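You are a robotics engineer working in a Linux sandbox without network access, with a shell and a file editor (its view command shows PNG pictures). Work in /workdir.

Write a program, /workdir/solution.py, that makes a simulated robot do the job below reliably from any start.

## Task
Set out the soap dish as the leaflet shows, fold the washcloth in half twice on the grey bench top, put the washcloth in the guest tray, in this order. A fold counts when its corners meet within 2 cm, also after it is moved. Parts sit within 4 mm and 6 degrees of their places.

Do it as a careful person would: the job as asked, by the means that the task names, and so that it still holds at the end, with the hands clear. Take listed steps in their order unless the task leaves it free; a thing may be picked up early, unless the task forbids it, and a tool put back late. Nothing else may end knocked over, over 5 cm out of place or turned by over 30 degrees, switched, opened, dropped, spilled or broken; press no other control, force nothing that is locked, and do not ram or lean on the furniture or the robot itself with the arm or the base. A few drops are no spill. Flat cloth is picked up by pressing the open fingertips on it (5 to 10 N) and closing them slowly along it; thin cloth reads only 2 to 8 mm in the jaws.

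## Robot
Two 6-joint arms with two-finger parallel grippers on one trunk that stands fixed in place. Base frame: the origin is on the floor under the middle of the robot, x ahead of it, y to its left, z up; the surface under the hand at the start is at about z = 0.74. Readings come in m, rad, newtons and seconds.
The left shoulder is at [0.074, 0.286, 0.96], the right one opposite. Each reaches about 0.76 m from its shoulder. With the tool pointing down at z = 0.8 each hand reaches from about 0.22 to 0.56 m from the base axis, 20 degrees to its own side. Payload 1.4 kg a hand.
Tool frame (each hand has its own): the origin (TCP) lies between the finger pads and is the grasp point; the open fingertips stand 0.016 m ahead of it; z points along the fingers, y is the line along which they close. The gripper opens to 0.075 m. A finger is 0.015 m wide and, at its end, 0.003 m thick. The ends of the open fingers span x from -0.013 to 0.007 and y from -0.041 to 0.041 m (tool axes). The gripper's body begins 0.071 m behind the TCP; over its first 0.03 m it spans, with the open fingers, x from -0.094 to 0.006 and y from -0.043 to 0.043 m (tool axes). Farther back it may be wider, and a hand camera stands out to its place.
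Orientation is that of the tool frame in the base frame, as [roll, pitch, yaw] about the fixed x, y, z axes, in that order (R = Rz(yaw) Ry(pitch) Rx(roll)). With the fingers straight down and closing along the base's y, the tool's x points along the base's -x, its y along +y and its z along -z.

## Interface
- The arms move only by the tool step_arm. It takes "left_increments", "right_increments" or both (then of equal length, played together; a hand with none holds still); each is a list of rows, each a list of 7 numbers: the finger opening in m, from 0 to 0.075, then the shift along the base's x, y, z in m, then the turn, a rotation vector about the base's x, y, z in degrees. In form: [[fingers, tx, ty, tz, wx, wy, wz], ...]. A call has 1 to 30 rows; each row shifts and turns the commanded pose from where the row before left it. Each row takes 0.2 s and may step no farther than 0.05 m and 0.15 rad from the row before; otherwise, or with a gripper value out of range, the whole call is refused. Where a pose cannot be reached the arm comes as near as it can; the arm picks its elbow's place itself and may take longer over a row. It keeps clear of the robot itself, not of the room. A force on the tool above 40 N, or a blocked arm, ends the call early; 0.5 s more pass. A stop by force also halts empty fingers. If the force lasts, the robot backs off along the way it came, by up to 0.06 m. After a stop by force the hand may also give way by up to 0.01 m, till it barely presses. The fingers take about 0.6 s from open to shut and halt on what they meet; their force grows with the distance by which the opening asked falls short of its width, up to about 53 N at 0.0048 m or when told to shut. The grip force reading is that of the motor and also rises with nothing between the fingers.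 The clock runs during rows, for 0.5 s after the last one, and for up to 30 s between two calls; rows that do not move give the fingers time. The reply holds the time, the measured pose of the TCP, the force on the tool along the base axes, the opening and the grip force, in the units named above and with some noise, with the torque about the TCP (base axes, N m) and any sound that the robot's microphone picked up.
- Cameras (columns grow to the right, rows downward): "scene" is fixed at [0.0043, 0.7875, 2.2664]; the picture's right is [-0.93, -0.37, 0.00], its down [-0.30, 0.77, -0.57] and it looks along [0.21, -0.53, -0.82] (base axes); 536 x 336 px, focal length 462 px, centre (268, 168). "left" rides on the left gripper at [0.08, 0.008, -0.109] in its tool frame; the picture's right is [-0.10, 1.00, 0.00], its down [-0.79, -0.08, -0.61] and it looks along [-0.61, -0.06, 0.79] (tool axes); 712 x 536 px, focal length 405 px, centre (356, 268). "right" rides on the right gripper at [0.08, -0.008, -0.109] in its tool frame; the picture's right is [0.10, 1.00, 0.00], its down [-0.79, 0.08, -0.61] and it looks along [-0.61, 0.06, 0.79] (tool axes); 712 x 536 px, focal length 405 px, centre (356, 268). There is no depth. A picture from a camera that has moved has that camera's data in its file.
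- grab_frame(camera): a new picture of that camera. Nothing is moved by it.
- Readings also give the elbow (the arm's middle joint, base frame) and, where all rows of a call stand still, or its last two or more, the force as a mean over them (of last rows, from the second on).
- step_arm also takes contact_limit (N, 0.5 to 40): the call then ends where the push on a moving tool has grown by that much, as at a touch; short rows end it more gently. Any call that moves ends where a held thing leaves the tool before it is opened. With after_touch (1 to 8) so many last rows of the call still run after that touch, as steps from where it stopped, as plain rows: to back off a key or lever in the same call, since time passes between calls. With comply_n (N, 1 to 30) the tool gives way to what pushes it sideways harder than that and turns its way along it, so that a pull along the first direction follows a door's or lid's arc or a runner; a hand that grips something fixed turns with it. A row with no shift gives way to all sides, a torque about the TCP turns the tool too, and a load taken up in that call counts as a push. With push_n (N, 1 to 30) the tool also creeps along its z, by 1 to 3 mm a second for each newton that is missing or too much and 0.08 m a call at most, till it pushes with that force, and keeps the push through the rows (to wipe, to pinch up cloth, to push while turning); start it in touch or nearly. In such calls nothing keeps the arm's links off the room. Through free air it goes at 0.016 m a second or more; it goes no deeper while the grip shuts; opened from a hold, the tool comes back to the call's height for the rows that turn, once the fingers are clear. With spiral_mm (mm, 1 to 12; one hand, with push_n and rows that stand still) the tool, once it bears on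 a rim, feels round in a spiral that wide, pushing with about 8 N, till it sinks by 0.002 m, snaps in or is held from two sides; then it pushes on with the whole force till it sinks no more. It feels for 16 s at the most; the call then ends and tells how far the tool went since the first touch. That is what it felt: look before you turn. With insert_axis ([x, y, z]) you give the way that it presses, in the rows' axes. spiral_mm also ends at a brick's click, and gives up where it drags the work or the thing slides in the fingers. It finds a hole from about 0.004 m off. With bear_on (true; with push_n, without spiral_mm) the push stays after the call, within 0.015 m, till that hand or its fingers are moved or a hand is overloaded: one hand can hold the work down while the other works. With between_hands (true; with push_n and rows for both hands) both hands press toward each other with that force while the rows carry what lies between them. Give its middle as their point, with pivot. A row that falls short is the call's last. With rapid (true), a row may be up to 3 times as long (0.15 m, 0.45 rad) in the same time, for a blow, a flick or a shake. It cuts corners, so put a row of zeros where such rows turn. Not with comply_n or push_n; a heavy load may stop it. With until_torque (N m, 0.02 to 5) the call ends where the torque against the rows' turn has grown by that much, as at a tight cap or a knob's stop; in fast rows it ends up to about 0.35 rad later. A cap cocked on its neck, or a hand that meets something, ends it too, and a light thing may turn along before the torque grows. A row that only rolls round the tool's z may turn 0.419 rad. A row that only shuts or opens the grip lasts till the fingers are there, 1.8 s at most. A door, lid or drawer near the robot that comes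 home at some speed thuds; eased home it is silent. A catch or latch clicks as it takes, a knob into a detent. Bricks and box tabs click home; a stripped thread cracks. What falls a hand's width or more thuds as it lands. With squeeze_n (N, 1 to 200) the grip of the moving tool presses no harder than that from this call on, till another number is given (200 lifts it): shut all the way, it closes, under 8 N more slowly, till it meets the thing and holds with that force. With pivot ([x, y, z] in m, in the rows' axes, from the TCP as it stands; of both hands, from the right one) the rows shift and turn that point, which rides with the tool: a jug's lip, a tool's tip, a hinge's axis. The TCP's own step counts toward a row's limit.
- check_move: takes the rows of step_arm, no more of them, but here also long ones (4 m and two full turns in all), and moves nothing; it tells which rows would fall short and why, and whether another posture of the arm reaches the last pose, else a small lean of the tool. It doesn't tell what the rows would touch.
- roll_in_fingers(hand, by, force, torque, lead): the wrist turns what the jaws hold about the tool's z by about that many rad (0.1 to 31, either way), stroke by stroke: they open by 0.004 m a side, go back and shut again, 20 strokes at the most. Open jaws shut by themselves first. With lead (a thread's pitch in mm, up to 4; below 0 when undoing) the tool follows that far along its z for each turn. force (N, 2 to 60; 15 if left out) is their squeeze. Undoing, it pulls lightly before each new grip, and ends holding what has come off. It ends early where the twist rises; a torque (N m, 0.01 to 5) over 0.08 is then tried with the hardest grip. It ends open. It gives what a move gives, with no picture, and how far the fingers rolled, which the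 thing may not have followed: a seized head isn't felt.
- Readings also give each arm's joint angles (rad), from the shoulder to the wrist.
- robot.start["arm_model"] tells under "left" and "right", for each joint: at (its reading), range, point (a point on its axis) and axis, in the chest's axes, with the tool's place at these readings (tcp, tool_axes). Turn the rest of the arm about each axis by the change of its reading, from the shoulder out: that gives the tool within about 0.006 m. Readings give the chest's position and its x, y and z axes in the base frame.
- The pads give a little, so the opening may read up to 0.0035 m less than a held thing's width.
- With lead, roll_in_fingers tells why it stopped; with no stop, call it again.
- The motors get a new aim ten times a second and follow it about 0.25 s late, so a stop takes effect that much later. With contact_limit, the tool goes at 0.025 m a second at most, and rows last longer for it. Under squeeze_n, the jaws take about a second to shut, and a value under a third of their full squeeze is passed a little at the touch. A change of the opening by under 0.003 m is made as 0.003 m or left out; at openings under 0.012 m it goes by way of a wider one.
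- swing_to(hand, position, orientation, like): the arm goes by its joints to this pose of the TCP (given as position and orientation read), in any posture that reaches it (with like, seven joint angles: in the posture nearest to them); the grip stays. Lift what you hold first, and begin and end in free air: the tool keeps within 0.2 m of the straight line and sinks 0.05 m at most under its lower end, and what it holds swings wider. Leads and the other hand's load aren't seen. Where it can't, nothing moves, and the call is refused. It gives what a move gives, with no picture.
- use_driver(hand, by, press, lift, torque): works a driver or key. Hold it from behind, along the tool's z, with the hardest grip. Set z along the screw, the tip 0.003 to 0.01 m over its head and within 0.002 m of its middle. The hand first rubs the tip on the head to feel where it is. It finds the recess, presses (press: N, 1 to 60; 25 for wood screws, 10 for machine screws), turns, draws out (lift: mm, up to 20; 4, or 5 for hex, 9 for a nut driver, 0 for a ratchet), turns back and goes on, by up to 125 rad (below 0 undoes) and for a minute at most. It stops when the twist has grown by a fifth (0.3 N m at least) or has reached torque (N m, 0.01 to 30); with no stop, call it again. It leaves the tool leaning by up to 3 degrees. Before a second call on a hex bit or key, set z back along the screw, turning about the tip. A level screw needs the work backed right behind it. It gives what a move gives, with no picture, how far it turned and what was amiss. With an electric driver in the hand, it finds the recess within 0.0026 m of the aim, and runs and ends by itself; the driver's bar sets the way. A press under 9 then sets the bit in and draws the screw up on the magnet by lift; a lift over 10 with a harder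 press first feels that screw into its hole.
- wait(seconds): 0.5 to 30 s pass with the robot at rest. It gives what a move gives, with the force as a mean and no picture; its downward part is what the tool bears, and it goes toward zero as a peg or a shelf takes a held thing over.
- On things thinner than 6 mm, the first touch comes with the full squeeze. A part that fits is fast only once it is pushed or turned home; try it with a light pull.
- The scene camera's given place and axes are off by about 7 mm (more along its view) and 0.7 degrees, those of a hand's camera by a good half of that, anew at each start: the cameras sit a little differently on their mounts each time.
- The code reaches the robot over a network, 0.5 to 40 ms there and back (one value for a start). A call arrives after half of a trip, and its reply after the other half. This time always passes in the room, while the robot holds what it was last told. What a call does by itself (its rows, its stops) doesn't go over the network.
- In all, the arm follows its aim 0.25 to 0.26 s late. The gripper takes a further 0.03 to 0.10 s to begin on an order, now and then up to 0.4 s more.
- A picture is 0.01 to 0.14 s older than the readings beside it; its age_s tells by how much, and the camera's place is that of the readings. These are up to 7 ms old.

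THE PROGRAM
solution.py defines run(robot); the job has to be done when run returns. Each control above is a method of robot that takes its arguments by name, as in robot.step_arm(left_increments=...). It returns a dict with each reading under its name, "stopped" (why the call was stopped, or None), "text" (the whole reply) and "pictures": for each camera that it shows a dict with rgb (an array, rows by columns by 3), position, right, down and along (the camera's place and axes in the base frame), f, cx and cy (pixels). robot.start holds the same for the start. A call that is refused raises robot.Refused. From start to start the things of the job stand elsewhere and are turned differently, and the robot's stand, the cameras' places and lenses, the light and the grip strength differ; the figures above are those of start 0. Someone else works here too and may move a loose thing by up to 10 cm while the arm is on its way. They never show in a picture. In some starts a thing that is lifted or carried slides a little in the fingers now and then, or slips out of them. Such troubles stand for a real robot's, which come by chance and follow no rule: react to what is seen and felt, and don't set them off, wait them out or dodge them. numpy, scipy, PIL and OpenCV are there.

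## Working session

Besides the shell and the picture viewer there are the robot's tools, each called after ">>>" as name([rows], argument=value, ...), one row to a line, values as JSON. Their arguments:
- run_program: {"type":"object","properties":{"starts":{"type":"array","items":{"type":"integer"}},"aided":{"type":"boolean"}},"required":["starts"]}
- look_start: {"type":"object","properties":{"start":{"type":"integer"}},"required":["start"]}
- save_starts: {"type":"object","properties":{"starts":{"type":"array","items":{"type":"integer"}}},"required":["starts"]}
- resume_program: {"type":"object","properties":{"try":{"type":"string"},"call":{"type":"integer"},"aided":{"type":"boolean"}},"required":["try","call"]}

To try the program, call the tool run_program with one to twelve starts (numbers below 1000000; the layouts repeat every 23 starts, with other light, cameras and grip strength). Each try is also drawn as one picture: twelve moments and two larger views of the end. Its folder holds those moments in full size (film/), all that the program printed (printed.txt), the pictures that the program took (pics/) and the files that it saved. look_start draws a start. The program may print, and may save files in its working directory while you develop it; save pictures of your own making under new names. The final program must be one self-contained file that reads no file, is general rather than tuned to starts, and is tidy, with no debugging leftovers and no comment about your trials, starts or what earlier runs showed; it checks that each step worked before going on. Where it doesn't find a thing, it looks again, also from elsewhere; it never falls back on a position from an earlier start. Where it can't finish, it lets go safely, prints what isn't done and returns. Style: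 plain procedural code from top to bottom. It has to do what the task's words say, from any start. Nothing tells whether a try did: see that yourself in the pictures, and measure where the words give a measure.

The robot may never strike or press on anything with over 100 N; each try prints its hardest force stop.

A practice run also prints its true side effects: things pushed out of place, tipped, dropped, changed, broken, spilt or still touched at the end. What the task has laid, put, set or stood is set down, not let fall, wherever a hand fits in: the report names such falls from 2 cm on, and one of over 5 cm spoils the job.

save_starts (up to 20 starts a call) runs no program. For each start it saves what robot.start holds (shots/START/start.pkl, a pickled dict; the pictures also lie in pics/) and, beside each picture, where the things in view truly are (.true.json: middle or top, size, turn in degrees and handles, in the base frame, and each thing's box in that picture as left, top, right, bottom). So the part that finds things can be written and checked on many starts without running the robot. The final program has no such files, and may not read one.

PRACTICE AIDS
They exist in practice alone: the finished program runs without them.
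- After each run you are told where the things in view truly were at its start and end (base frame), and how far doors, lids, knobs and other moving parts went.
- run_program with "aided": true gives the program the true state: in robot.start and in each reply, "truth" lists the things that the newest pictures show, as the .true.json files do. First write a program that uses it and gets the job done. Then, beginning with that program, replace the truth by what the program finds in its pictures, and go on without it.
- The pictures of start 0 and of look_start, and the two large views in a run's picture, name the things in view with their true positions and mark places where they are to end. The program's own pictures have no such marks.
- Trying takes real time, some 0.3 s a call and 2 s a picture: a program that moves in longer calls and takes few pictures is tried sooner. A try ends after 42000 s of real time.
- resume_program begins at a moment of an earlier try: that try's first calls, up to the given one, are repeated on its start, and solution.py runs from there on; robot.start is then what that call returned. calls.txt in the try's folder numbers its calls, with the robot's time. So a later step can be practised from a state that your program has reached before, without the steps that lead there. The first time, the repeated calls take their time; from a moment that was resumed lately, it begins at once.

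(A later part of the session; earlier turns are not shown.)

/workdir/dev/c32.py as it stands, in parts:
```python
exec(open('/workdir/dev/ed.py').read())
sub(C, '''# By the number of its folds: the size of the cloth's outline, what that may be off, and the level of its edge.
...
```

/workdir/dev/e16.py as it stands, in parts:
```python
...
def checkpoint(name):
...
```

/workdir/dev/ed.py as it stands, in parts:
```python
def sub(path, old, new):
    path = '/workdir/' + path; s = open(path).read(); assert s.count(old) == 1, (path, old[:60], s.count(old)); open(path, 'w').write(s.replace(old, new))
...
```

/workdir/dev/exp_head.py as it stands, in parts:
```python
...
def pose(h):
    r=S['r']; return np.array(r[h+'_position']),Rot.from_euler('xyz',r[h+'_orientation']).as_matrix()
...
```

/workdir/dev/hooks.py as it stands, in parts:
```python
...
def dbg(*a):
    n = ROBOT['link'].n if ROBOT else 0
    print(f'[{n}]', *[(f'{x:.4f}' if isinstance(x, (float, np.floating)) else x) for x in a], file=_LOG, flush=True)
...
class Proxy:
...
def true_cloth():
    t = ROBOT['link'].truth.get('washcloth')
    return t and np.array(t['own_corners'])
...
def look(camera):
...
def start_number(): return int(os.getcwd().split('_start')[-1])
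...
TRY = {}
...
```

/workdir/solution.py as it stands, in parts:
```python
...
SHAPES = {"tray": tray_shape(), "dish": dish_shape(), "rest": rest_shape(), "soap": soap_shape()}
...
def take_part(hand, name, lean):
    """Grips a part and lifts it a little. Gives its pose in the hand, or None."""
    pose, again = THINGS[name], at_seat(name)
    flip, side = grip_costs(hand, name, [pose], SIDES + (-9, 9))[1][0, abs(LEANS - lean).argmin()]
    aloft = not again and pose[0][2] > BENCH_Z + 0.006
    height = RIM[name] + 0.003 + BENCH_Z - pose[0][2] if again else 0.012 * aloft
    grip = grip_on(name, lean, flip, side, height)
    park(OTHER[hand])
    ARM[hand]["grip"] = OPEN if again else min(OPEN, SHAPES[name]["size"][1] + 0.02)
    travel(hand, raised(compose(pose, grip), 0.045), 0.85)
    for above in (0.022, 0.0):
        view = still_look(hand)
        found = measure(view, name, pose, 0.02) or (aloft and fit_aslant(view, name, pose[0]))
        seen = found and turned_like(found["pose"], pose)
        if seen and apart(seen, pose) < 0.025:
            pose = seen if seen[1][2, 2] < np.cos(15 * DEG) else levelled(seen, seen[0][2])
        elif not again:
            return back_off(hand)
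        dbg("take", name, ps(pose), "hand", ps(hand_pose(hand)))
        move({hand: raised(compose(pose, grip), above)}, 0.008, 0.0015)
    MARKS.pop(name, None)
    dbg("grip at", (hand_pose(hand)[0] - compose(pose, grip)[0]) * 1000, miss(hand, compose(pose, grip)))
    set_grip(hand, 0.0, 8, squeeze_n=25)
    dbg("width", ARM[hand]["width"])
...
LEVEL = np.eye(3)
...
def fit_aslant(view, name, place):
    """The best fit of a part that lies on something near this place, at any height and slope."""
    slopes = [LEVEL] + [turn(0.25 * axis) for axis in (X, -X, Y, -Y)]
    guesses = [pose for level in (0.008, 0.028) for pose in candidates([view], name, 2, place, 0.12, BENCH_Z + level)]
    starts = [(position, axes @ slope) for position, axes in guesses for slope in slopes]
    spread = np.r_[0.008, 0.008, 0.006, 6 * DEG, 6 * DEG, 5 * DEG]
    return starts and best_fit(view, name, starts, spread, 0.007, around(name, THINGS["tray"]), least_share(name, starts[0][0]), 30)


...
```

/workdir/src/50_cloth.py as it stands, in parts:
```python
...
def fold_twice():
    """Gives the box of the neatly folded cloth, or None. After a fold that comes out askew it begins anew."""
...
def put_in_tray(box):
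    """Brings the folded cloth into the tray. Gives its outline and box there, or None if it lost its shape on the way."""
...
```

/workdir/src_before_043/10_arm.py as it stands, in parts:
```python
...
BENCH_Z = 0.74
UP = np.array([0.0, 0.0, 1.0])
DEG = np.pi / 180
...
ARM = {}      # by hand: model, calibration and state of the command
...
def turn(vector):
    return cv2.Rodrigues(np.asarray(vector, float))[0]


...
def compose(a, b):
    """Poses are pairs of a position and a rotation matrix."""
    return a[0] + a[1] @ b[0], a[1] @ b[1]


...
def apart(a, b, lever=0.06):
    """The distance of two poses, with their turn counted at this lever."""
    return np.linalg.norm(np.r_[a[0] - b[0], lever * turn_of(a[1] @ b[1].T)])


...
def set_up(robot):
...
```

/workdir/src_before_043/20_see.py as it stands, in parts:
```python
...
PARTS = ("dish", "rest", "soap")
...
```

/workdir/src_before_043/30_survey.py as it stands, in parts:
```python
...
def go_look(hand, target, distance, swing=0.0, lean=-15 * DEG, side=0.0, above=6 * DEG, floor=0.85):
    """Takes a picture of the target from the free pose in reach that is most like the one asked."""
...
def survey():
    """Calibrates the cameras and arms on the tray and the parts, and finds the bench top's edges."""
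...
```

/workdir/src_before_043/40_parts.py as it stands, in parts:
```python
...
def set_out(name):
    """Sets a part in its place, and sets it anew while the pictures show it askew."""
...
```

```bash
cd /workdir/dev; sed -i "s/^T=st\['THINGS'\].*/T=[s for s in st if isinstance(s,dict) and 'tray' in s and 'dish' in s and isinstance(s['tray'],tuple) and len(s['tray'])==2 and np.shape(s['tray'][1])==(3,3)][0]/" /tmp/t96.py; timeout 300 python3 /tmp/t96.py
```

```text
<class 'tuple'> 7
/480_right.png (0.3368 -0.2383 0.8233 | 172.2) None 0.9340946674346924
/483_right.png (0.3512 -0.2396 0.8565 | 167.0) ('(0.3515 -0.2371 0.7451 | 75.8)', np.float64(33.41279580252526), np.float64(0.43333333333333335)) 0.9582626819610596
/486_right.png (0.3517 -0.2459 0.8554 | -133.4) None 1.0243275165557861
/489_right.png (0.3530 -0.2425 0.8127 | -103.9) ('(0.3631 -0.2385 0.7533 | 76.1)', np.float64(34.867238486308885), np.float64(0.32116788321167883)) 0.9287724494934082
/494_right.png (0.3340 -0.2431 0.8235 | 171.4) None 0.8392989635467529
/498_right.png (0.3477 -0.2443 0.8579 | 166.1) ('(0.3543 -0.2422 0.7614 | 74.1)', np.float64(14.17674888545605), np.float64(0.4550898203592814)) 0.8989078998565674
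```

View /workdir/view/m.png

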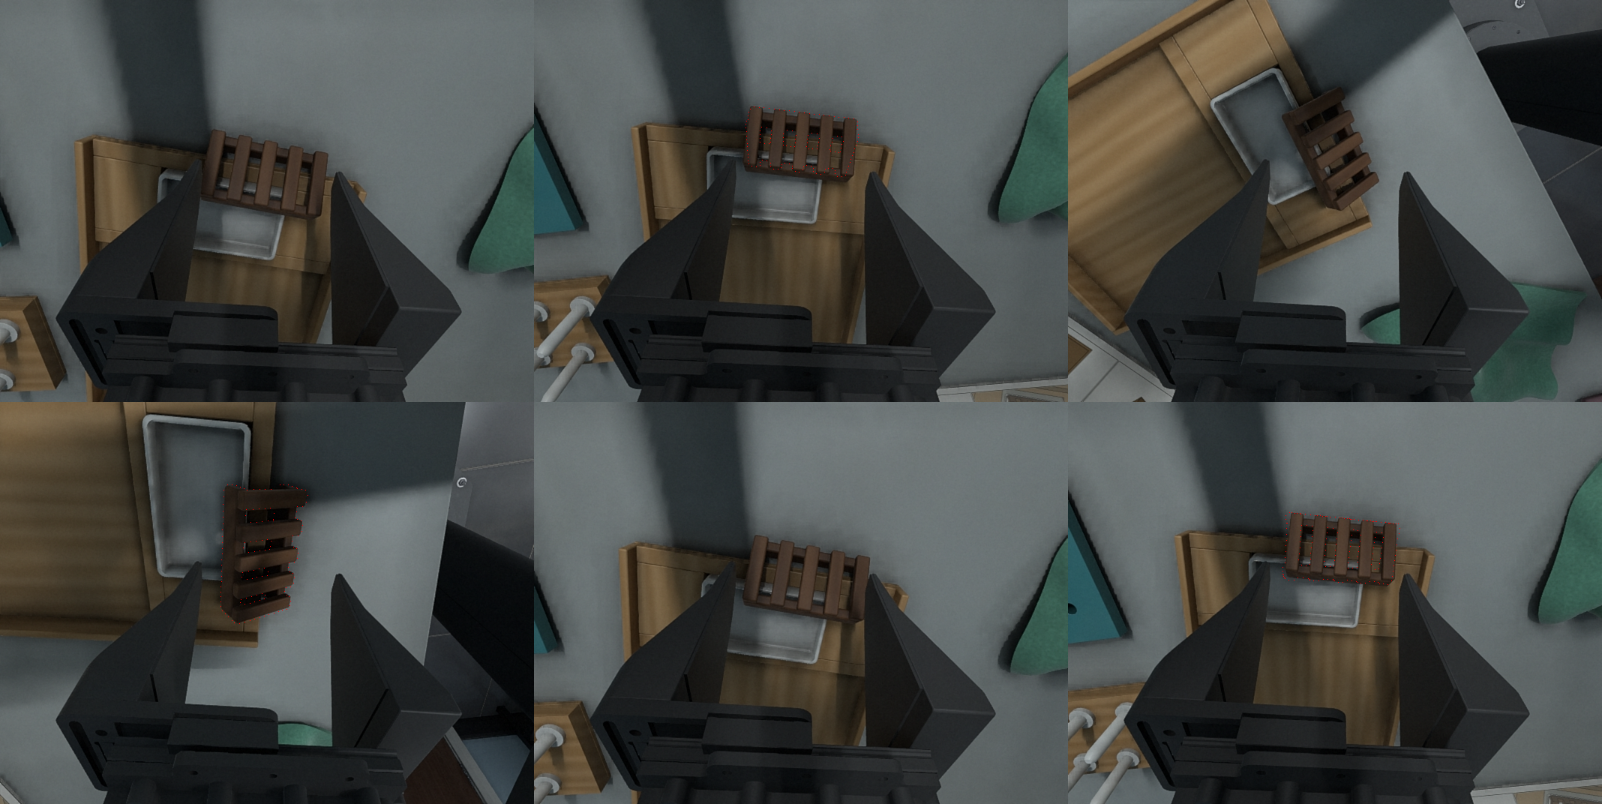

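```bash
cd /workdir; cat > /tmp/ed1.py <<'E'
exec(open('/workdir/dev/ed.py').read())
sub(P,'''    slopes = [LEVEL] + [turn(0.25 * axis) for axis in (X, -X, Y, -Y)]
''','''    slopes = [turn(slope) for slope in (0 * X, 0.25 * X, -0.25 * X, 0.25 * Y, -0.25 * Y, 0.6 * X, -0.6 * X)]
    pivot = 0.7 * SHAPES[name]["size"][2] * UP
''')
sub(P,'''    starts = [(position, axes @ slope) for position, axes in guesses for slope in slopes]
''','''    starts = [compose(guess, (pivot - slope @ pivot, slope)) for guess in guesses for slope in slopes]
''')
sub(P,'''        if seen and apart(seen, pose) < 0.025:
''','''        if seen and apart(seen, pose) < (0.06 if aloft else 0.025):
''')
sub(P,'''    aloft = not again and pose[0][2] > BENCH_Z + 0.006
''','''    aloft = not again and (pose[0][2] > BENCH_Z + 0.006 or pose[1][2, 2] < np.cos(15 * DEG))
''')
E
python3 /tmp/ed1.py; sed -i 's/^STARTS = .*/STARTS = [115, 116, 117, 118, 96, 120, 121, 122, 123, 124, 125, 126]/' dev/e17.py; grep -n "def experiment\|def run" dev/e17.py dev/e16.py; python3 dev/build.py dev/e17.py; python3 -c "
import ast;ast.parse(open('/workdir/solution.py').read())"; grep -n "^def experiment\|^def run\|^STARTS" solution.py; sed -n '/^def apart/,/^def /p' src/10_arm.py
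```

```text
dev/e17.py:1:exec(open('/workdir/dev/e16.py').read().split('def run(robot)')[0])
dev/e17.py:23:def experiment(robot):
dev/e17.py:36:def run(robot)')[0])
dev/e17.py:58:def experiment(robot):
dev/e17.py:75:def run(robot):
dev/e16.py:33:def run(robot):
2435:def run(robot):
2534:def run(robot):
def apart(a, b, lever=0.06):
    """The distance of two poses, with their turn counted at this lever."""
    return np.linalg.norm(np.r_[a[0] - b[0], lever * turn_of(a[1] @ b[1].T)])


def raised(pose, height):Traceback (most recent call last):
  File "/workdir/dev/build.py", line 8, in <module>
    compile(src,'solution.py','exec')
    ~~~~~~~^^^^^^^^^^^^^^^^^^^^^^^^^^
  File "solution.py", line 2583
    def run(robot)')[0])
                  ^
SyntaxError: unterminated string literal (detected at line 2583)
```

```bash
cd /workdir; cat dev/e16.py; cat dev/build.py; cat > dev/e17.py <<'E'
CAP = 84 * 60
def corner_looks():
    ARM['right']['grip'] = 0.0
    c = np.r_[true_cloth().mean(0)[:2], BENCH_Z + 0.012]
    go_look('right', c, 0.18, 0.0, -15 * DEG, above=12 * DEG); dbg('LOOK top')
    go_look('right', c, 0.18, 1.2, 10 * DEG, above=6 * DEG, floor=0.8); dbg('LOOK side')
def shift_now():
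    look('scene'); c = true_cloth()[TRY['ORDER']] @ TRY['AX'] * 1000
    xy = max(np.linalg.norm((a - b)[:2]) for a in c for b in c)
    return f"s{(c[2, 1] + c[3, 1] - c[0, 1] - c[1, 1]) / 2:.0f},x{(c[2, 0] + c[3, 0] - c[0, 0] - c[1, 0]) / 2:.0f},i{(c[1, 0] + c[2, 0] - c[0, 0] - c[3, 0]) / 2:.0f}={xy:.0f}"
STARTS = [115, 116, 117, 118, 96, 120, 121, 122, 123, 124, 125, 126]
def experiment(robot):
    set_up(robot); k = STARTS.index(start_number())
    TRY['arc'] = (0.82, 0.38, 45) if k % 2 == 0 else (0.98, 0.36, 48); LINE.append('arc' + 'LH'[k % 2])
    TRY['T'] = 64 if k // 2 % 2 == 0 else 76
    survey(); checkpoint('survey')
    for name in PARTS:
        if not set_out(name): LINE.append('no ' + name); return
        checkpoint(name)
    checkpoint('parts')
    box = fold_twice()
    if not box: return
    LINE.append(shift_now()); corner_looks()
    stowed = put_in_tray(box); checkpoint('stowed'); LINE.append(f"T{TRY['T']} " + shift_now()); corner_looks()
def run(robot):
    try: experiment(Proxy(robot))
    except TimeUp: LINE.append('time up')
    except Exception: dbg(traceback.format_exc()); LINE.append('EXC')
    LINE.append(f'wall {(time.time() - _WALL) / 60:.0f}')
    dbg('SUMMARY', *LINE); print(*LINE)
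E
grep -n "ORDER\|'AX'" dev/hooks.py dev/e16.py | cut -c1-200
```

```text
_WALL = time.time(); CAP = 100 * 60
class TimeUp(Exception): pass
_getattr = Proxy.__getattr__
def _capped(s, name):
    if time.time() - _WALL > CAP: raise TimeUp()
    return _getattr(s, name)
Proxy.__getattr__ = _capped
COUNT = {}; LINE = []
_checkpoint = checkpoint
def checkpoint(name):
    COUNT[name] = COUNT.get(name, 0) + 1
    _checkpoint(f'{name}{COUNT[name] if COUNT[name] > 1 else ""}'); dbg('WALL', round((time.time() - _WALL) / 60), 'sim', ROBOT['reply']['time_s'])
    if name == 'parts': LINE.append(f"{ROBOT['link'].n} " + parts_report())
    if name in ('quarter', 'stowed'): corner_log(name)
    c = true_cloth()
    if c is None: return
    d = lambda i, j: np.linalg.norm((c[i] - c[j])[:2]) * 1000
    if name == 'flat': LINE.append(f"F{min(d(i, i - 1) for i in range(4)):.0f}")
    if name == 'half': LINE.append(f"H{min(max(d(0, 3), d(1, 2)), max(d(0, 1), d(2, 3))):.0f}")
    if name in ('quarter', 'stowed'): LINE.append(f"{name[0].upper()}{max(d(i, j) for i in range(4) for j in range(i)):.0f}")
def _count(name, mark):
    f = globals()[name]
    def g(*a, **k): LINE.append(mark); return f(*a, **k)
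    globals()[name] = g
for _n, _m in (('spread', 's'), ('shake_out', 'k'), ('take_folded', 't'), ('lay_in_tray', 'l'), ('draw_in', 'd')): _count(_n, _m)
def parts_report():
    t = true_pose('tray'); out = ''
    for n in PARTS:
        p = ROBOT['link'].truth.get(_NAMES[n])
        if p and t:
            o = compose(inverse(seat_of(n, t)), true_pose(n)); out += f"{n[0]}{(o[0]*1000).round().astype(int).tolist()}{round(wrap(yaw_of(o[1]), np.pi) / DEG)}/{p['tilt']} ".replace(', ', ',')
    return out
def run(robot):
    try: _run(Proxy(robot))
    except TimeUp: LINE.append('time up')
    except Exception: dbg(traceback.format_exc()); LINE.append('EXC')
    LINE.append(f'wall {(time.time() - _WALL) / 60:.0f}')
    dbg('SUMMARY', *LINE); print(*LINE)
import sys,glob,re
# usage: build.py            -> final solution.py ;  build.py hook.py -> dev solution.py
src=''.join(open(f).read() for f in sorted(glob.glob('/workdir/src/*.py')))
if len(sys.argv)>1:
    src+='\n\n'+open('/workdir/dev/hooks.py').read()+''.join('\n'+open(f).read() for f in sys.argv[1:] if f!='-')
else:
    src=''.join(l for l in src.splitlines(True) if not re.match(r'\s*(dbg|checkpoint)\(',l))
compile(src,'solution.py','exec')
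open('/workdir/solution.py','w').write(src)
dev/hooks.py:96:    if tag in ('quarter', 'start') or 'ORDER' not in TRY: TRY['ORDER'] = np.argsort(c[:, 2]); TRY['AX'] = np.eye(3)
dev/hooks.py:97:    if tag in ('hanging', 'laid'): TRY['AX'] = yaw_matrix(yaw_of(hand_pose('right')[1]) + np.pi)
dev/hooks.py:98:    c = c[TRY['ORDER']]; d = (c - c.mean(0)) * 1000 @ TRY['AX']
```

```bash
cd /workdir; python3 dev/build.py dev/e16.py dev/e17.py && grep -n "^def experiment\|^def run\|^STARTS\|^CAP\|^TRY\|def start_number\|^_run" solution.py; sed -n '/def start_number/,+4p' dev/hooks.py; cd dev; timeout 250 python3 fake.py 032_start61 "SHUT[0]=0.008; b=fold_twice(); put_in_tray(b)" 2>&1 | tail -3
```

```text
2436:def run(robot):
2517:def start_number(): return int(os.getcwd().split('_start')[-1])
2534:_run = globals().get('run')
2535:def run(robot):
2537:TRY = {}
2580:def run(robot):
2587:CAP = 84 * 60
2597:STARTS = [115, 116, 117, 118, 96, 120, 121, 122, 123, 124, 125, 126]
2598:def experiment(robot):
2611:def run(robot):
def start_number(): return int(os.getcwd().split('_start')[-1])
def cloth_log(tag, cam='scene'):
    t = ROBOT['link'].truth.get('washcloth')
    if not t: return ''
    look(cam); t = ROBOT['link'].truth.get('washcloth')
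time 351.7999999999999 calls 486 cpu 6.212869931
```

>>> run_program(starts=[115,116,117,118,96,120,121,122,123,124,125,126], aided=true)

```text
start 115: the program ran to its end; ended at 887 s after 619 calls; force stops 0; side effects: washcloth is still touched; picture: runs/043_start115/film.png
truly, at the start (base frame, m): guest tray middle [0.485, -0.297, 0.753], turned -57.0 degrees; soap dish middle [0.413, 0.224, 0.749], turned -151.0 degrees; slatted soap rest middle [0.559, -0.079, 0.751], turned -10.0 degrees; soap bar middle [0.637, 0.025, 0.753], turned 18.0 degrees; washcloth middle [0.409, 0.01, 0.758], its own corners [[0.441, 0.012, 0.743], [0.488, -0.087, 0.743], [0.267, 0.005, 0.746], [0.412, 0.153, 0.744]], 43% lying open; grey bench top top [0.585, -0.45, 0.74], turned -90.0 degrees; guest tray top [0.453, -0.319, 0.745], turned -57.0 degrees
truly, at the end (base frame, m): guest tray middle [0.476, -0.303, 0.753], turned -56.0 degrees; soap dish middle [0.557, -0.247, 0.754], turned -56.0 degrees; slatted soap rest middle [0.559, -0.245, 0.76], turned -56.0 degrees; soap bar middle [0.559, -0.246, 0.784], turned 124.0 degrees; washcloth middle [0.393, 0.115, 0.753], its own corners [[0.458, 0.053, 0.765], [0.454, 0.04, 0.748], [0.448, 0.04, 0.743], [0.452, 0.061, 0.769]], 27% lying open; grey bench top top [0.585, -0.45, 0.74], turned -90.0 degrees; guest tray top [0.443, -0.325, 0.745], turned -56.0 degrees; long peg middle [0.505, -0.517, 0.783], turned -90.0 degrees; peg deck middle [0.35, -0.645, 0.762], turned -90.0 degrees; long peg middle [0.505, -0.565, 0.783], turned -90.0 degrees; long peg middle [0.505, -0.613, 0.783], turned -90.0 degrees; long peg middle [0.565, -0.541, 0.783], turned -90.0 degrees; long peg block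 middle [0.535, -0.565, 0.75], turned -90.0 degrees; long peg middle [0.565, -0.589, 0.783], turned -90.0 degrees
arcL 486 d[-1,-2,0]0/0 r[-2,1,0]0/0 s[-1,1,0]0/0  s F270 H7 time up wall 84

start 116: the program ran to its end; ended at 879 s after 548 calls; force stops 0; side effects: washcloth is still touched; picture: runs/043_start116/film.png
truly, at the start (base frame, m): guest tray middle [0.504, -0.363, 0.753], turned 90.0 degrees; soap dish middle [0.483, 0.172, 0.749], turned -166.0 degrees; slatted soap rest middle [0.633, 0.049, 0.751], turned -159.0 degrees; soap bar middle [0.607, -0.176, 0.753], turned -124.0 degrees; washcloth middle [0.459, -0.04, 0.758], its own corners [[0.491, -0.038, 0.743], [0.538, -0.137, 0.743], [0.317, -0.045, 0.746], [0.462, 0.103, 0.744]], 43% lying open; grey bench top top [0.635, -0.5, 0.74], turned -90.0 degrees; guest tray top [0.543, -0.363, 0.745], turned 90.0 degrees; long peg middle [0.555, -0.567, 0.783], turned -90.0 degrees; long peg middle [0.555, -0.615, 0.783], turned -90.0 degrees; long peg middle [0.615, -0.591, 0.783], turned -90.0 degrees
truly, at the end (base frame, m): guest tray middle [0.504, -0.363, 0.753], turned 90.0 degrees; soap dish middle [0.403, -0.363, 0.754], turned -90.0 degrees; slatted soap rest middle [0.403, -0.361, 0.76], turned 91.0 degrees; soap bar middle [0.403, -0.362, 0.784], turned 92.0 degrees; washcloth middle [0.427, 0.026, 0.83], its own corners [[0.493, 0.168, 0.746], [0.506, -0.107, 0.743], [0.402, -0.116, 0.933], [0.394, 0.153, 0.924]], 41% lying open; grey bench top top [0.635, -0.5, 0.74], turned -90.0 degrees; guest tray top [0.543, -0.363, 0.745], turned 90.0 degrees
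arcH 385 d[0,1,0]0/0 r[2,1,0]1/0 s[1,1,0]2/0  s s s time up wall 85

start 117: the program ran to its end; ended at 1159 s after 808 calls; force stops 0; side effects: washcloth is still touched; picture: runs/043_start117/film.png
truly, at the start (base frame, m): guest tray middle [0.524, -0.28, 0.753], turned -116.0 degrees; soap dish middle [0.332, 0.191, 0.749], turned 78.0 degrees; slatted soap rest middle [0.609, -0.006, 0.751], turned 148.0 degrees; soap bar middle [0.545, 0.12, 0.753], turned -90.0 degrees; washcloth middle [0.459, 0.01, 0.758], its own corners [[0.491, 0.012, 0.743], [0.538, -0.087, 0.743], [0.317, 0.005, 0.746], [0.462, 0.153, 0.744]], 43% lying open; grey bench top top [0.635, -0.45, 0.74], turned -90.0 degrees; guest tray top [0.489, -0.263, 0.745], turned -116.0 degrees
truly, at the end (base frame, m): guest tray middle [0.495, -0.309, 0.753], turned -119.0 degrees; slatted soap rest middle [0.583, -0.359, 0.76], turned -119.0 degrees; soap bar middle [0.583, -0.36, 0.784], turned -120.0 degrees; washcloth middle [0.435, 0.04, 0.743], its own corners [[0.566, 0.186, 0.743], [0.576, -0.092, 0.743], [0.305, -0.103, 0.743], [0.295, 0.173, 0.743]], 100% lying open; grey bench top top [0.635, -0.45, 0.74], turned -90.0 degrees; guest tray leaflet middle [0.829, -0.163, 0.873], turned -92.0 degrees; long peg middle [0.555, -0.517, 0.783], turned -90.0 degrees
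arcL 736 d[1,1,0]0/0 r[1,1,0]0/0 s[2,2,0]-1/0  s F271 time up wall 84

start 118: the program ran to its end; ended at 914 s after 533 calls; force stops 0; side effects: washcloth is still touched; picture: runs/043_start118/film.png
truly, at the start (base frame, m): guest tray middle [0.457, -0.316, 0.753], turned -164.0 degrees; soap dish middle [0.338, 0.227, 0.749], turned -88.0 degrees; slatted soap rest middle [0.631, 0.085, 0.751], turned 18.0 degrees; soap bar middle [0.445, 0.214, 0.753], turned 98.0 degrees; washcloth middle [0.459, 0.01, 0.758], its own corners [[0.491, 0.012, 0.743], [0.538, -0.087, 0.743], [0.317, 0.005, 0.746], [0.462, 0.153, 0.744]], 43% lying open; grey bench top top [0.635, -0.45, 0.74], turned -90.0 degrees; guest tray top [0.446, -0.278, 0.745], turned -164.0 degrees; long peg middle [0.555, -0.517, 0.783], turned -90.0 degrees
truly, at the end (base frame, m): guest tray middle [0.457, -0.316, 0.753], turned -164.0 degrees; soap dish middle [0.485, -0.412, 0.754], turned -164.0 degrees; slatted soap rest middle [0.483, -0.411, 0.76], turned 17.0 degrees; soap bar middle [0.483, -0.412, 0.784], turned 16.0 degrees; washcloth middle [0.406, 0.127, 0.763], its own corners [[0.473, 0.098, 0.82], [0.467, 0.047, 0.751], [0.469, 0.054, 0.744], [0.47, 0.104, 0.83]], 27% lying open; grey bench top top [0.635, -0.45, 0.74], turned -90.0 degrees; guest tray top [0.446, -0.278, 0.745], turned -164.0 degrees; peg deck middle [0.4, -0.645, 0.762], turned -90.0 degrees; long peg middle [0.555, -0.517, 0.783], turned -90.0 degrees; long peg middle [0.555, -0.565, 0.783], turned -90.0 degrees; long peg middle [0.555, -0.613, 0.783], turned -90.0 degrees; long peg middle [0.615, -0.541, 0.783], turned -90.0 degrees; long peg block middle [0.585, -0.565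, 0.75], turned -90.0 degrees
arcH 318 d[0,0,0]0/0 r[1,-2,0]1/0 s[1,-1,0]0/0  s s F265 H9 time up wall 85

start 96: the program ran to its end; ended at 947 s after 563 calls; force stops 0; side effects: washcloth is still touched; picture: runs/043_start96/film.png
truly, at the start (base frame, m): guest tray middle [0.5, -0.292, 0.753], turned 78.0 degrees; soap dish middle [0.566, -0.043, 0.749], turned 47.0 degrees; slatted soap rest middle [0.664, 0.23, 0.751], turned -94.0 degrees; soap bar middle [0.306, 0.276, 0.753], turned -106.0 degrees; washcloth middle [0.392, 0.045, 0.757], its own corners [[0.406, 0.042, 0.743], [0.469, -0.05, 0.743], [0.249, 0.06, 0.747], [0.407, 0.176, 0.744]], 44% lying open; grey bench top top [0.585, -0.4, 0.74], turned -90.0 degrees; guest tray top [0.538, -0.3, 0.745], turned 78.0 degrees; long peg middle [0.505, -0.467, 0.783], turned -90.0 degrees
truly, at the end (base frame, m): guest tray middle [0.494, -0.287, 0.753], turned 77.0 degrees; soap dish middle [0.396, -0.265, 0.754], turned 77.0 degrees; slatted soap rest middle [0.395, -0.264, 0.76], turned -103.0 degrees; soap bar middle [0.394, -0.266, 0.784], turned 77.0 degrees; washcloth middle [0.422, 0.178, 0.764], its own corners [[0.489, 0.089, 0.744], [0.479, 0.098, 0.753], [0.474, 0.146, 0.829], [0.492, 0.148, 0.815]], 28% lying open; grey bench top top [0.585, -0.4, 0.74], turned -90.0 degrees; guest tray top [0.532, -0.296, 0.745], turned 77.0 degrees; peg deck middle [0.35, -0.595, 0.762], turned -90.0 degrees; long peg middle [0.505, -0.515, 0.783], turned -90.0 degrees; long peg middle [0.505, -0.563, 0.783], turned -90.0 degrees; long peg middle [0.565, -0.491, 0.783], turned -90.0 degrees; long peg block middle [0.535, -0.515, 0.75], turned -90.0 degrees; long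 peg middle [0.565, -0.539, 0.783], turned -90.0 degrees; guest tray leaflet middle [0.801, -0.125, 0.873], turned -91.0 degrees
arcL 372 d[-1,0,0]0/0 r[0,2,0]0/0 s[-2,2,0]0/0  s s F266 H19 time up wall 84

start 120: the program ran to its end; ended at 897 s after 526 calls; force stops 0; side effects: washcloth is still touched; picture: runs/043_start120/film.png
truly, at the start (base frame, m): guest tray middle [0.485, -0.169, 0.753], turned 78.0 degrees; soap dish middle [0.313, 0.321, 0.749], turned 120.0 degrees; slatted soap rest middle [0.621, 0.17, 0.751], turned -43.0 degrees; soap bar middle [0.466, 0.338, 0.753], turned -29.0 degrees; washcloth middle [0.409, 0.11, 0.758], its own corners [[0.441, 0.112, 0.743], [0.488, 0.013, 0.743], [0.267, 0.105, 0.746], [0.412, 0.254, 0.744]], 43% lying open; grey bench top top [0.585, -0.35, 0.74], turned -90.0 degrees; guest tray top [0.523, -0.177, 0.745], turned 78.0 degrees; long peg middle [0.505, -0.417, 0.783], turned -90.0 degrees; long peg middle [0.505, -0.465, 0.783], turned -90.0 degrees; long peg middle [0.565, -0.441, 0.783], turned -90.0 degrees
truly, at the end (base frame, m): guest tray middle [0.485, -0.168, 0.753], turned 78.0 degrees; soap dish middle [0.387, -0.147, 0.754], turned -102.0 degrees; slatted soap rest middle [0.388, -0.148, 0.76], turned -101.0 degrees; soap bar middle [0.387, -0.148, 0.784], turned 79.0 degrees; washcloth middle [0.417, 0.283, 0.746], its own corners [[0.487, 0.407, 0.761], [0.459, 0.135, 0.743], [0.492, 0.156, 0.751], [0.479, 0.424, 0.757]], 54% lying open; grey bench top top [0.585, -0.35, 0.74], turned -90.0 degrees; guest tray top [0.523, -0.177, 0.745], turned 78.0 degrees; peg deck middle [0.35, -0.545, 0.762], turned -90.0 degrees; long peg middle [0.505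, -0.417, 0.783], turned -90.0 degrees; long peg middle [0.505, -0.465, 0.783], turned -90.0 degrees; long peg middle [0.505, -0.513, 0.783], turned -90.0 degrees; long peg middle [0.565, -0.441, 0.783], turned -90.0 degrees; long peg block middle [0.535, -0.465, 0.75], turned -90.0 degrees; long peg middle [0.565, -0.489, 0.783], turned -90.0 degrees; amber bottle middle [0.297, -0.76, 0.785], turned -90.0 degrees
arcH 347 d[0,0,0]0/0 r[-1,-1,0]1/0 s[-1,0,0]1/0  s s F227 H40 time up wall 85

start 121: the program ran to its end; ended at 873 s after 514 calls; force stops 0; side effects: washcloth is still touched; picture: runs/043_start121/film.png
truly, at the start (base frame, m): guest tray middle [0.505, -0.268, 0.753], turned -175.0 degrees; soap dish middle [0.364, 0.247, 0.749], turned -97.0 degrees; slatted soap rest middle [0.587, 0.1, 0.751], turned 71.0 degrees; soap bar middle [0.491, 0.258, 0.753], turned -36.0 degrees; washcloth middle [0.451, 0.018, 0.758], its own corners [[0.475, 0.025, 0.743], [0.539, -0.063, 0.743], [0.318, 0.022, 0.743], [0.462, 0.163, 0.744]], 44% lying open; grey bench top top [0.635, -0.4, 0.74], turned -90.0 degrees; guest tray top [0.502, -0.229, 0.745], turned -175.0 degrees
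truly, at the end (base frame, m): guest tray middle [0.505, -0.268, 0.753], turned -175.0 degrees; soap dish middle [0.513, -0.367, 0.754], turned 4.0 degrees; slatted soap rest middle [0.512, -0.368, 0.76], turned 5.0 degrees; soap bar middle [0.512, -0.367, 0.784], turned 5.0 degrees; washcloth middle [0.534, -0.22, 0.789], its own corners [[0.493, -0.28, 0.835], [0.488, -0.27, 0.833], [0.496, -0.288, 0.829], [0.505, -0.28, 0.834]], 19% lying open; grey bench top top [0.635, -0.4, 0.74], turned -90.0 degrees; guest tray top [0.502, -0.229, 0.745], turned -175.0 degrees; long peg middle [0.555, -0.467, 0.783], turned -90.0 degrees; long peg middle [0.615, -0.491, 0.783], turned -90.0 degrees; long peg middle [0.555, -0.515, 0.783], turned -90.0 degrees; long peg block middle [0.585, -0.515, 0.75], turned -90.0 degrees; guest tray leaflet middle [0.83, -0.175, 0.873], turned -93.0 degrees; long peg middle [0.615, -0.539, 0.783], turned -90.0 degrees; long peg middle [0.555, -0.563, 0.783], turned -90.0 degrees; peg deck middle [0.4, -0.595, 0.762], turned -90.0 degrees
arcL 306 d[1,-1,0]-1/0 r[2,0,0]0/0 s[2,-1,0]0/0  s F263 H8 Q17 s10,x2,i-5=17 t l time up wall 86

start 122: the program ran to its end; ended at 865 s after 506 calls; force stops 0; side effects: none; picture: runs/043_start122/film.png
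truly, at the start (base frame, m): guest tray middle [0.396, -0.222, 0.753], turned 85.0 degrees; soap dish middle [0.283, 0.262, 0.749], turned 129.0 degrees; slatted soap rest middle [0.527, 0.216, 0.751], turned -32.0 degrees; soap bar middle [0.545, -0.016, 0.753], turned -76.0 degrees; washcloth middle [0.359, 0.06, 0.758], its own corners [[0.391, 0.062, 0.743], [0.438, -0.037, 0.743], [0.217, 0.055, 0.746], [0.362, 0.204, 0.744]], 43% lying open; grey bench top top [0.535, -0.4, 0.74], turned -90.0 degrees; guest tray top [0.435, -0.226, 0.745], turned 85.0 degrees
truly, at the end (base frame, m): guest tray middle [0.396, -0.222, 0.753], turned 85.0 degrees; soap dish middle [0.296, -0.212, 0.754], turned 84.0 degrees; slatted soap rest middle [0.296, -0.213, 0.76], turned -96.0 degrees; soap bar middle [0.294, -0.213, 0.784], turned 84.0 degrees; washcloth middle [0.39, 0.074, 0.746], its own corners [[0.443, 0.219, 0.753], [0.464, -0.059, 0.749], [0.459, -0.062, 0.744], [0.444, 0.214, 0.745]], 52% lying open; grey bench top top [0.535, -0.4, 0.74], turned -90.0 degrees; guest tray top [0.435, -0.225, 0.745], turned 85.0 degrees; long peg middle [0.455, -0.467, 0.783], turned -90.0 degrees; long peg middle [0.455, -0.515, 0.783], turned -90.0 degrees; peg deck middle [0.3, -0.595, 0.762], turned -90.0 degrees; long peg middle [0.455, -0.563, 0.783], turned -90.0 degrees; long peg middle [0.515, -0.491, 0.783], turned -90.0 degrees; long peg block middle [0.485, -0.515, 0.75], turned -90.0 degrees; long peg middle [0.515, -0.539, 0.783], turned -90.0 degrees
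arcH 307 d[1,0,0]-1/0 r[0,0,0]-1/0 s[0,2,0]-1/0  s F267 H8 s F271 H6 time up wall 84

start 123: the program ran to its end; ended at 973 s after 580 calls; force stops 0; side effects: washcloth is still touched; picture: runs/043_start123/film.png
truly, at the start (base frame, m): guest tray middle [0.404, -0.291, 0.753], turned 91.0 degrees; soap dish middle [0.255, 0.217, 0.749], turned -97.0 degrees; slatted soap rest middle [0.556, 0.152, 0.751], turned 147.0 degrees; soap bar middle [0.391, 0.212, 0.753], turned 51.0 degrees; washcloth middle [0.359, 0.01, 0.758], its own corners [[0.391, 0.012, 0.743], [0.438, -0.087, 0.743], [0.217, 0.005, 0.746], [0.362, 0.154, 0.744]], 43% lying open; grey bench top top [0.535, -0.45, 0.74], turned -90.0 degrees; guest tray top [0.443, -0.29, 0.745], turned 91.0 degrees; guest tray leaflet middle [0.689, -0.219, 0.873], turned -95.0 degrees; long peg block middle [0.485, -0.565, 0.75], turned -90.0 degrees; long peg middle [0.455, -0.613, 0.783], turned -90.0 degrees
truly, at the end (base frame, m): guest tray middle [0.405, -0.291, 0.753], turned 91.0 degrees; soap dish middle [0.305, -0.293, 0.754], turned 91.0 degrees; slatted soap rest middle [0.306, -0.294, 0.76], turned 91.0 degrees; soap bar middle [0.305, -0.294, 0.784], turned -89.0 degrees; washcloth middle [0.395, 0.118, 0.756], its own corners [[0.467, 0.065, 0.767], [0.435, 0.069, 0.767], [0.459, 0.062, 0.758], [0.463, 0.071, 0.777]], 25% lying open; grey bench top top [0.535, -0.45, 0.74], turned -90.0 degrees; guest tray leaflet middle [0.689, -0.219, 0.873], turned -95.0 degrees
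arcL 356 d[0,0,0]0/0 r[-1,-1,0]0/0 s[-1,0,0]0/0  s F267 H22 Q28 s12,x10,i10=28 t time up wall 84

start 124: the program ran to its end; ended at 1075 s after 658 calls; force stops 0; side effects: none; picture: runs/043_start124/film.png
truly, at the start (base frame, m): guest tray middle [0.472, -0.184, 0.753], turned -30.0 degrees; soap dish middle [0.354, 0.292, 0.749], turned -70.0 degrees; slatted soap rest middle [0.598, 0.242, 0.751], turned -100.0 degrees; soap bar middle [0.459, 0.306, 0.753], turned -107.0 degrees; washcloth middle [0.459, 0.11, 0.758], its own corners [[0.491, 0.112, 0.743], [0.538, 0.013, 0.743], [0.317, 0.105, 0.746], [0.462, 0.253, 0.744]], 43% lying open; grey bench top top [0.635, -0.35, 0.74], turned -90.0 degrees; guest tray top [0.453, -0.218, 0.745], turned -30.0 degrees
truly, at the end (base frame, m): guest tray middle [0.474, -0.181, 0.753], turned -30.0 degrees; soap dish middle [0.524, -0.095, 0.754], turned 150.0 degrees; slatted soap rest middle [0.525, -0.097, 0.76], turned 150.0 degrees; soap bar middle [0.522, -0.094, 0.784], turned -31.0 degrees; washcloth middle [0.412, 0.219, 0.752], its own corners [[0.46, 0.143, 0.755], [0.48, 0.164, 0.749], [0.485, 0.156, 0.743], [0.48, 0.16, 0.764]], 27% lying open; grey bench top top [0.635, -0.35, 0.74], turned -90.0 degrees; guest tray top [0.454, -0.215, 0.745], turned -30.0 degrees; peg deck middle [0.4, -0.545, 0.762], turned -90.0 degrees; long peg middle [0.555, -0.417, 0.783], turned -90.0 degrees; long peg middle [0.555, -0.465, 0.783], turned -90.0 degrees; long peg middle [0.555, -0.513, 0.783], turned -90.0 degrees; long peg block middle [0.585, -0.465, 0.75], turned -90.0 degrees; long peg middle [0.615, -0.441, 0.783], turned -90.0 degrees; long peg middle [0.615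, -0.489, 0.783], turned -90.0 degrees
arcH 482 d[0,-1,0]0/0 r[2,-2,0]0/0 s[-2,-1,0]-1/0  s F258 H22 time up wall 84

start 125: the program ran to its end; ended at 920 s after 534 calls; force stops 0; side effects: washcloth is still touched; picture: runs/043_start125/film.png
truly, at the start (base frame, m): guest tray middle [0.515, -0.319, 0.753], turned 75.0 degrees; soap dish middle [0.392, 0.22, 0.749], turned -128.0 degrees; slatted soap rest middle [0.602, 0.118, 0.751], turned 139.0 degrees; soap bar middle [0.613, -0.028, 0.753], turned 33.0 degrees; washcloth middle [0.459, 0.01, 0.758], its own corners [[0.491, 0.012, 0.743], [0.538, -0.087, 0.743], [0.317, 0.005, 0.746], [0.462, 0.153, 0.744]], 43% lying open; grey bench top top [0.635, -0.45, 0.74], turned -90.0 degrees; guest tray top [0.553, -0.329, 0.745], turned 75.0 degrees; long peg middle [0.555, -0.517, 0.783], turned -90.0 degrees; long peg middle [0.555, -0.565, 0.783], turned -90.0 degrees
truly, at the end (base frame, m): guest tray middle [0.515, -0.319, 0.753], turned 75.0 degrees; soap dish middle [0.418, -0.293, 0.754], turned -105.0 degrees; slatted soap rest middle [0.418, -0.293, 0.76], turned -105.0 degrees; soap bar middle [0.418, -0.295, 0.784], turned 74.0 degrees; washcloth middle [0.399, 0.11, 0.756], its own corners [[0.472, 0.054, 0.776], [0.465, 0.05, 0.771], [0.447, 0.068, 0.758], [0.463, 0.069, 0.78]], 24% lying open; grey bench top top [0.635, -0.45, 0.74], turned -90.0 degrees; guest tray top [0.553, -0.329, 0.745], turned 75.0 degrees
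arcL 280 d[0,0,0]0/0 r[0,0,0]0/0 s[-2,0,0]-1/0  s F266 H6 Q21 s9,x8,i2=21 t t time up wall 85

start 126: the program ran to its end; ended at 476 s after 293 calls; force stops 0; side effects: none; picture: runs/043_start126/film.png
truly, at the start (base frame, m): guest tray middle [0.533, -0.338, 0.753], turned -3.0 degrees; soap dish middle [0.344, 0.152, 0.749], turned 78.0 degrees; slatted soap rest middle [0.611, -0.062, 0.751], turned -136.0 degrees; soap bar middle [0.655, 0.117, 0.753], turned -6.0 degrees; washcloth middle [0.459, -0.04, 0.758], its own corners [[0.491, -0.038, 0.743], [0.538, -0.137, 0.743], [0.317, -0.045, 0.746], [0.462, 0.103, 0.744]], 43% lying open; grey bench top top [0.635, -0.5, 0.74], turned -90.0 degrees; guest tray top [0.531, -0.377, 0.745], turned -3.0 degrees
truly, at the end (base frame, m): guest tray middle [0.534, -0.337, 0.753], turned -3.0 degrees; soap dish middle [0.541, -0.237, 0.754], turned -3.0 degrees; slatted soap rest middle [0.45, -0.151, 0.763], turned 161.0 degrees; soap bar middle [0.655, 0.117, 0.753], turned -6.0 degrees; washcloth middle [0.459, -0.042, 0.756], its own corners [[0.494, -0.039, 0.743], [0.547, -0.135, 0.743], [0.315, -0.048, 0.746], [0.462, 0.104, 0.744]], 45% lying open; grey bench top top [0.635, -0.5, 0.74], turned -90.0 degrees; guest tray top [0.532, -0.376, 0.745], turned -3.0 degrees; guest tray leaflet middle [0.817, -0.19, 0.873], turned -94.0 degrees
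arcH no rest wall 20
```

```bash
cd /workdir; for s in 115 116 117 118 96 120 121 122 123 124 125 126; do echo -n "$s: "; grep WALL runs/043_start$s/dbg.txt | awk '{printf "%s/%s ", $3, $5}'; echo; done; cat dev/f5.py
```

```text
115: 6/164.2000 11/268.3000 36/484.6000 45/620.6000 45/621.4000 66/749.6000 75/820.9000 
116: 6/166.4000 11/270.6000 21/435.4000 31/550.4000 31/551.1000 
117: 6/159.7000 42/717.8000 54/861.1000 64/1012.9000 64/1013.6000 82/1141.6000 
118: 6/153.7000 10/252.7000 16/380.1000 22/469.6000 22/470.3000 68/783.0000 77/853.5000 
96: 6/166.5000 9/226.8000 16/363.6000 30/565.5000 30/566.3000 68/814.7000 76/884.4000 
120: 6/155.3000 12/306.4000 17/405.4000 26/525.1000 26/525.8000 67/758.4000 77/830.9000 
121: 6/151.6000 10/251.1000 17/374.5000 23/467.1000 23/467.9000 45/605.8000 56/671.6000 67/765.8000 
122: 6/170.2000 10/263.3000 17/385.9000 22/454.2000 22/455.0000 44/602.8000 57/672.7000 75/791.5000 84/859.5000 
123: 6/154.9000 10/262.9000 17/388.1000 29/533.9000 29/534.7000 50/682.0000 61/772.4000 72/887.2000 
124: 6/155.7000 12/305.1000 28/543.4000 40/717.6000 40/718.3000 63/884.6000 73/972.3000 
125: 6/163.5000 10/249.1000 15/342.8000 19/420.6000 19/421.4000 41/545.3000 52/614.5000 67/733.6000 
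126: 6/164.4000 8/215.2000 
import re,sys,glob,ast,numpy as np
np.set_printoptions(linewidth=200)
for d in sorted(glob.glob(f'/workdir/runs/{sys.argv[1]}_start*')):
    L=open(d+'/dbg.txt').read().split('\n'); print('==',d.split('/')[-1])
    order=None; rows=[]
    for l in L:
        m=re.match(r'\[(\d+)\] CLOTH (look 1|gripped|short|down|look 2) (\[\[.*?\]\])',l)
        if m: rows.append((m[1],m[2],np.array(ast.literal_eval(m[3]))))
        m=re.match(r'\[(\d+)\] (edge ahead|overhang) (\S+)(.*)',l)
        if m: rows.append((m[1],m[2],f"{float(m[3])*1000:.0f} {m[4][:40] if m[2][0]=='e' else ''}"))
        if 'CHECKPOINT quarter' in l: break
    q=[r for r in rows if r[1]=='look 2']
    if not q: continue
    order=np.argsort(q[-1][2][:,2])
    out=''
    for n,t,c in rows:
        if isinstance(c,str): out+=f' {t[:4]} {c.split(" ")[0]}'+(f" tip{float(c.split('[')[1].split()[1])*1000:.0f}" if '[' in c else '')+';'; continue
        c=c[order]
        if t=='look 1': out+=f" H R{(c[1]-c[0])[:2].tolist()} L{(c[2]-c[3])[:2].tolist()};"
        elif t=='gripped': out+=f" G L{(c[2]-c[3])[:2].tolist()};"
        else: out+=f" {t[:2]} y0={c[0,1]} {(c[1:,1]-c[0,1]).tolist()} x{(c[1:,0]-c[0,0]).tolist()};"
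    print(out.replace(', ',','))
```

```bash
cd /workdir; sed -n 288,437p src/50_cloth.py
```

```text
def choose_corners(outline, doubts):
    """The two places of the outline that most likely are the ends of one of the cloth's edges, and the way to draw them."""
    edges, plans = [], []
    for ends in permutations(grip_points(outline), 2):
        if 0.16 < np.linalg.norm(ends[0]["place"] - ends[1]["place"]) < SIDE + 0.025:
            edges.append((edge_cost(outline, *ends) + sum(blame_on(end, doubts) for end in ends), ends))
    for (cost, ends), sign in product(sorted(edges, key=lambda edge: edge[0])[:20], (-1, 1)):
        corners = dict(zip(HANDS, ends[::-sign]))
        across = unit(corners["left"]["place"] - corners["right"]["place"])[1]
        left, right = (across > -0.1 and corner_grip(hand, corners[hand], sign * X) for hand in HANDS)
        if left and right:
            start = raised(left["pose"], 0.025)
            drag = np.linalg.norm(out_of_the_way(start, right["pose"])[0] - start[0])
            plans.append((cost + 0.2 * (left["cost"] + right["cost"]) + 3 * drag - 0.7 * across, corners, sign * X))
    dbg("pairs", [(round(float(p[0]), 1), p[1]["left"]["place"][:2].round(3).tolist(), p[1]["right"]["place"][:2].round(3).tolist(), int(p[2][0])) for p in sorted(plans, key=lambda p: p[0])[:3]])
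    return min(plans, key=lambda plan: plan[0])[1:] if plans else None


def corner_near(outline, corner):
    """The grip point of a closer look that stands for this corner: the corner as it was if a finger hides it."""
    if not outline:
        return None
    near = [(point["cost"] + (np.linalg.norm(point["place"] - corner["place"]) / 0.018) ** 2, point)
            for point in grip_points(outline)]
    if np.linalg.norm(outline["points"][~outline["sure"]] - corner["place"][:2], axis=1).min(initial=1) < 0.013:
        near.append((BLUNT - 2, corner))
    cost, point = min(near, key=lambda entry: entry[0], default=(np.inf, None))
    return point if cost < 2 * BLUNT else None


def pinch_corner(hand, corner, way):
    """Goes over a corner, chooses the pinch anew from what shows there, and lifts the corner a little.
    Gives the hand's heading for laying it down, or None."""
    grip = corner_grip(hand, corner, way)
    for _ in range(3):
        corner = corner_near(hover_over(hand, grip["pose"], grip["opening"]), corner)
        grip = corner and corner_grip(hand, corner, way)
        dbg("corner", hand, corner and (corner["place"][:2], round(corner["inwards"] / DEG), round(float(corner["cost"]), 1)), grip and (ps(grip["pose"]), round(grip["last"] / DEG)))
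        if not grip:
            break
        ARM[hand]["grip"] = grip["opening"]
        pinch({hand: grip["pose"]})
        glide([{hand: raised(grip["pose"], 0.025)}], 0.01)
        if holds_cloth([hand]):
            return grip["last"]
    return None


def take_corners(corners, way):
    """Pinches one corner after the other. Gives the last headings of the hands that got theirs, and lets go
    unless both did."""
    park("right")
    yaws = {}
    for hand in HANDS:
        if yaws:
            glide([{"left": out_of_the_way(hand_pose("left"), corner_grip(hand, corners[hand], way)["pose"])}], 0.012)
            dbg("aside", cloth_log("aside"))
        yaw = pinch_corner(hand, corners[hand], way)
        if yaw is None:
            release(["left"])
            break
        yaws[hand] = yaw
    return yaws


def trail_out(hand):
    """Lays down cloth that hangs from one hand, drawn out aslant so that its corners show."""
    side = 1 if hand == "left" else -1
    way = heading(side * 140 * DEG)
    park(OTHER[hand])
    drape({hand: (work_place() + 0.17 * way, tool_axes(-side * 50 * DEG, 10 * DEG))}, way,
          [(0.34, 0.37), (0.31, 0.3), (0.12, 0.09), (0.0, 0.012)])


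def spread(yaws, way):
    """Lifts the cloth by the two held corners, stretches their edge and draws it down flat onto the bench.
    Gives the places where these corners then lie."""
    middle = work_place()

    def parted(half, x=0.38, z=BENCH_Z + 0.3):
        lean = np.interp(half, (0.05, 0.11), (30, 16)) * DEG
        return {hand: (np.array([x, middle[1] + side * half, z]), tool_axes(yaws[hand], lean)) for hand, side in zip(HANDS, (1, -1))}

    half = min(np.linalg.norm(hand_pose("left")[0] - hand_pose("right")[0]) / 2, 0.106)
    glide([{hand: raised(hand_pose(hand), 0.08) for hand in HANDS}, parted(half)])
    while half < 0.165 and holds_cloth(HANDS) and (hand_pose("left")[0] - hand_pose("right")[0])[1] / 2 > half - 0.003:
        half += 0.006
        glide([parted(half)])
        dbg("stretch", half, (hand_pose("left")[0] - hand_pose("right")[0]) / 2)
    if not holds_cloth(HANDS):
        trail_out(max(HANDS, key=lambda hand: ARM[hand]["width"]))
        return []
    ends = parted(half, middle[0] + 0.125 * way[0], BENCH_Z)
    sweep = ((0.28, 0.29), (0.25, 0.24), (0.2, 0.205), (0.08, 0.2))   # combs the lower corners backwards
    glide([shifted(ends, height * UP - before * way) for before, height in sweep])
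    glide([shifted(ends, 0.29 * UP - 0.08 * way)])
    drape(ends, way, [(0.3, 0.29), (0.275, 0.245), (0.22, 0.19), (0.115, 0.085), (0.0, 0.012)])
    return [ends[hand][0] + 0.016 * (way + side * Y) for hand, side in zip(HANDS, (1, -1))]


def shake_out(outline, doubts=()):
    """Lifts the cloth by one corner, so that it falls open, and lays it down on the free part of the bench."""
    grips = [(point["cost"] + blame_on(point, doubts) + grip["cost"], hand, point)
             for hand in HANDS for point in grip_points(outline) if (grip := corner_grip(hand, point, -X))]
    if grips:
        _, hand, point = min(grips, key=lambda entry: entry[0])
        park(OTHER[hand])
        if pinch_corner(hand, point, -X):
            glide([{hand: raised(hand_pose(hand), 0.32)}])
            trail_out(hand)


def lay_flat(outline, doubts):
    """Spreads the cloth till the pictures show it flat. Gives its outline then, or None."""
    for attempt in range(12):
        if not outline or lies_folded(box_of(outline), 0, 1 + 0.08 * attempt):
            return outline
        choice = choose_corners(outline, doubts)
        if not choice or len(doubts) > 4 or (attempt == 0 and outline["area"] < 0.31 * SIDE ** 2):
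            shake_out(outline, doubts)
            doubts = []
        elif len(yaws := take_corners(*choice)) < 2:
            doubts = doubts + [(choice[0][HANDS[len(yaws)]]["place"], 4)]
        else:
            doubts = [(place, 1) for place in spread(yaws, choice[1])]
        outline = find_cloth()
    return None


# ------------------------------------------------------------------ folding the cloth

def box_near(outline, box):
    """The box as a closer look shows it, if it still lies there."""
    seen = outline and box_of(outline, yaw_of(box["pose"][1]))
    dbg("box near", bx(seen))
    return seen if seen and np.linalg.norm(seen["pose"][0] - box["pose"][0]) < 0.03 else None


def close_box(hand, box, folds):
    """The box of a cloth with so many folds as a close picture from this hand shows it, or None."""
    middle, ARM[hand]["grip"] = box["pose"][0], 0.0
    swing = yaw_of(box["pose"][1]) - bearing(hand, middle)
    view = go_look(hand, middle, 0.14 + 0.6 * box["size"].max(), swing, -12 * DEG, above=16 * DEG)
    return view and box_near(cloth_outline([view], middle, EDGE_LEVEL[folds]), box)


def side_grip(hand, box):
    """The pose for a pinch at the middle of the box's left or right side."""
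```

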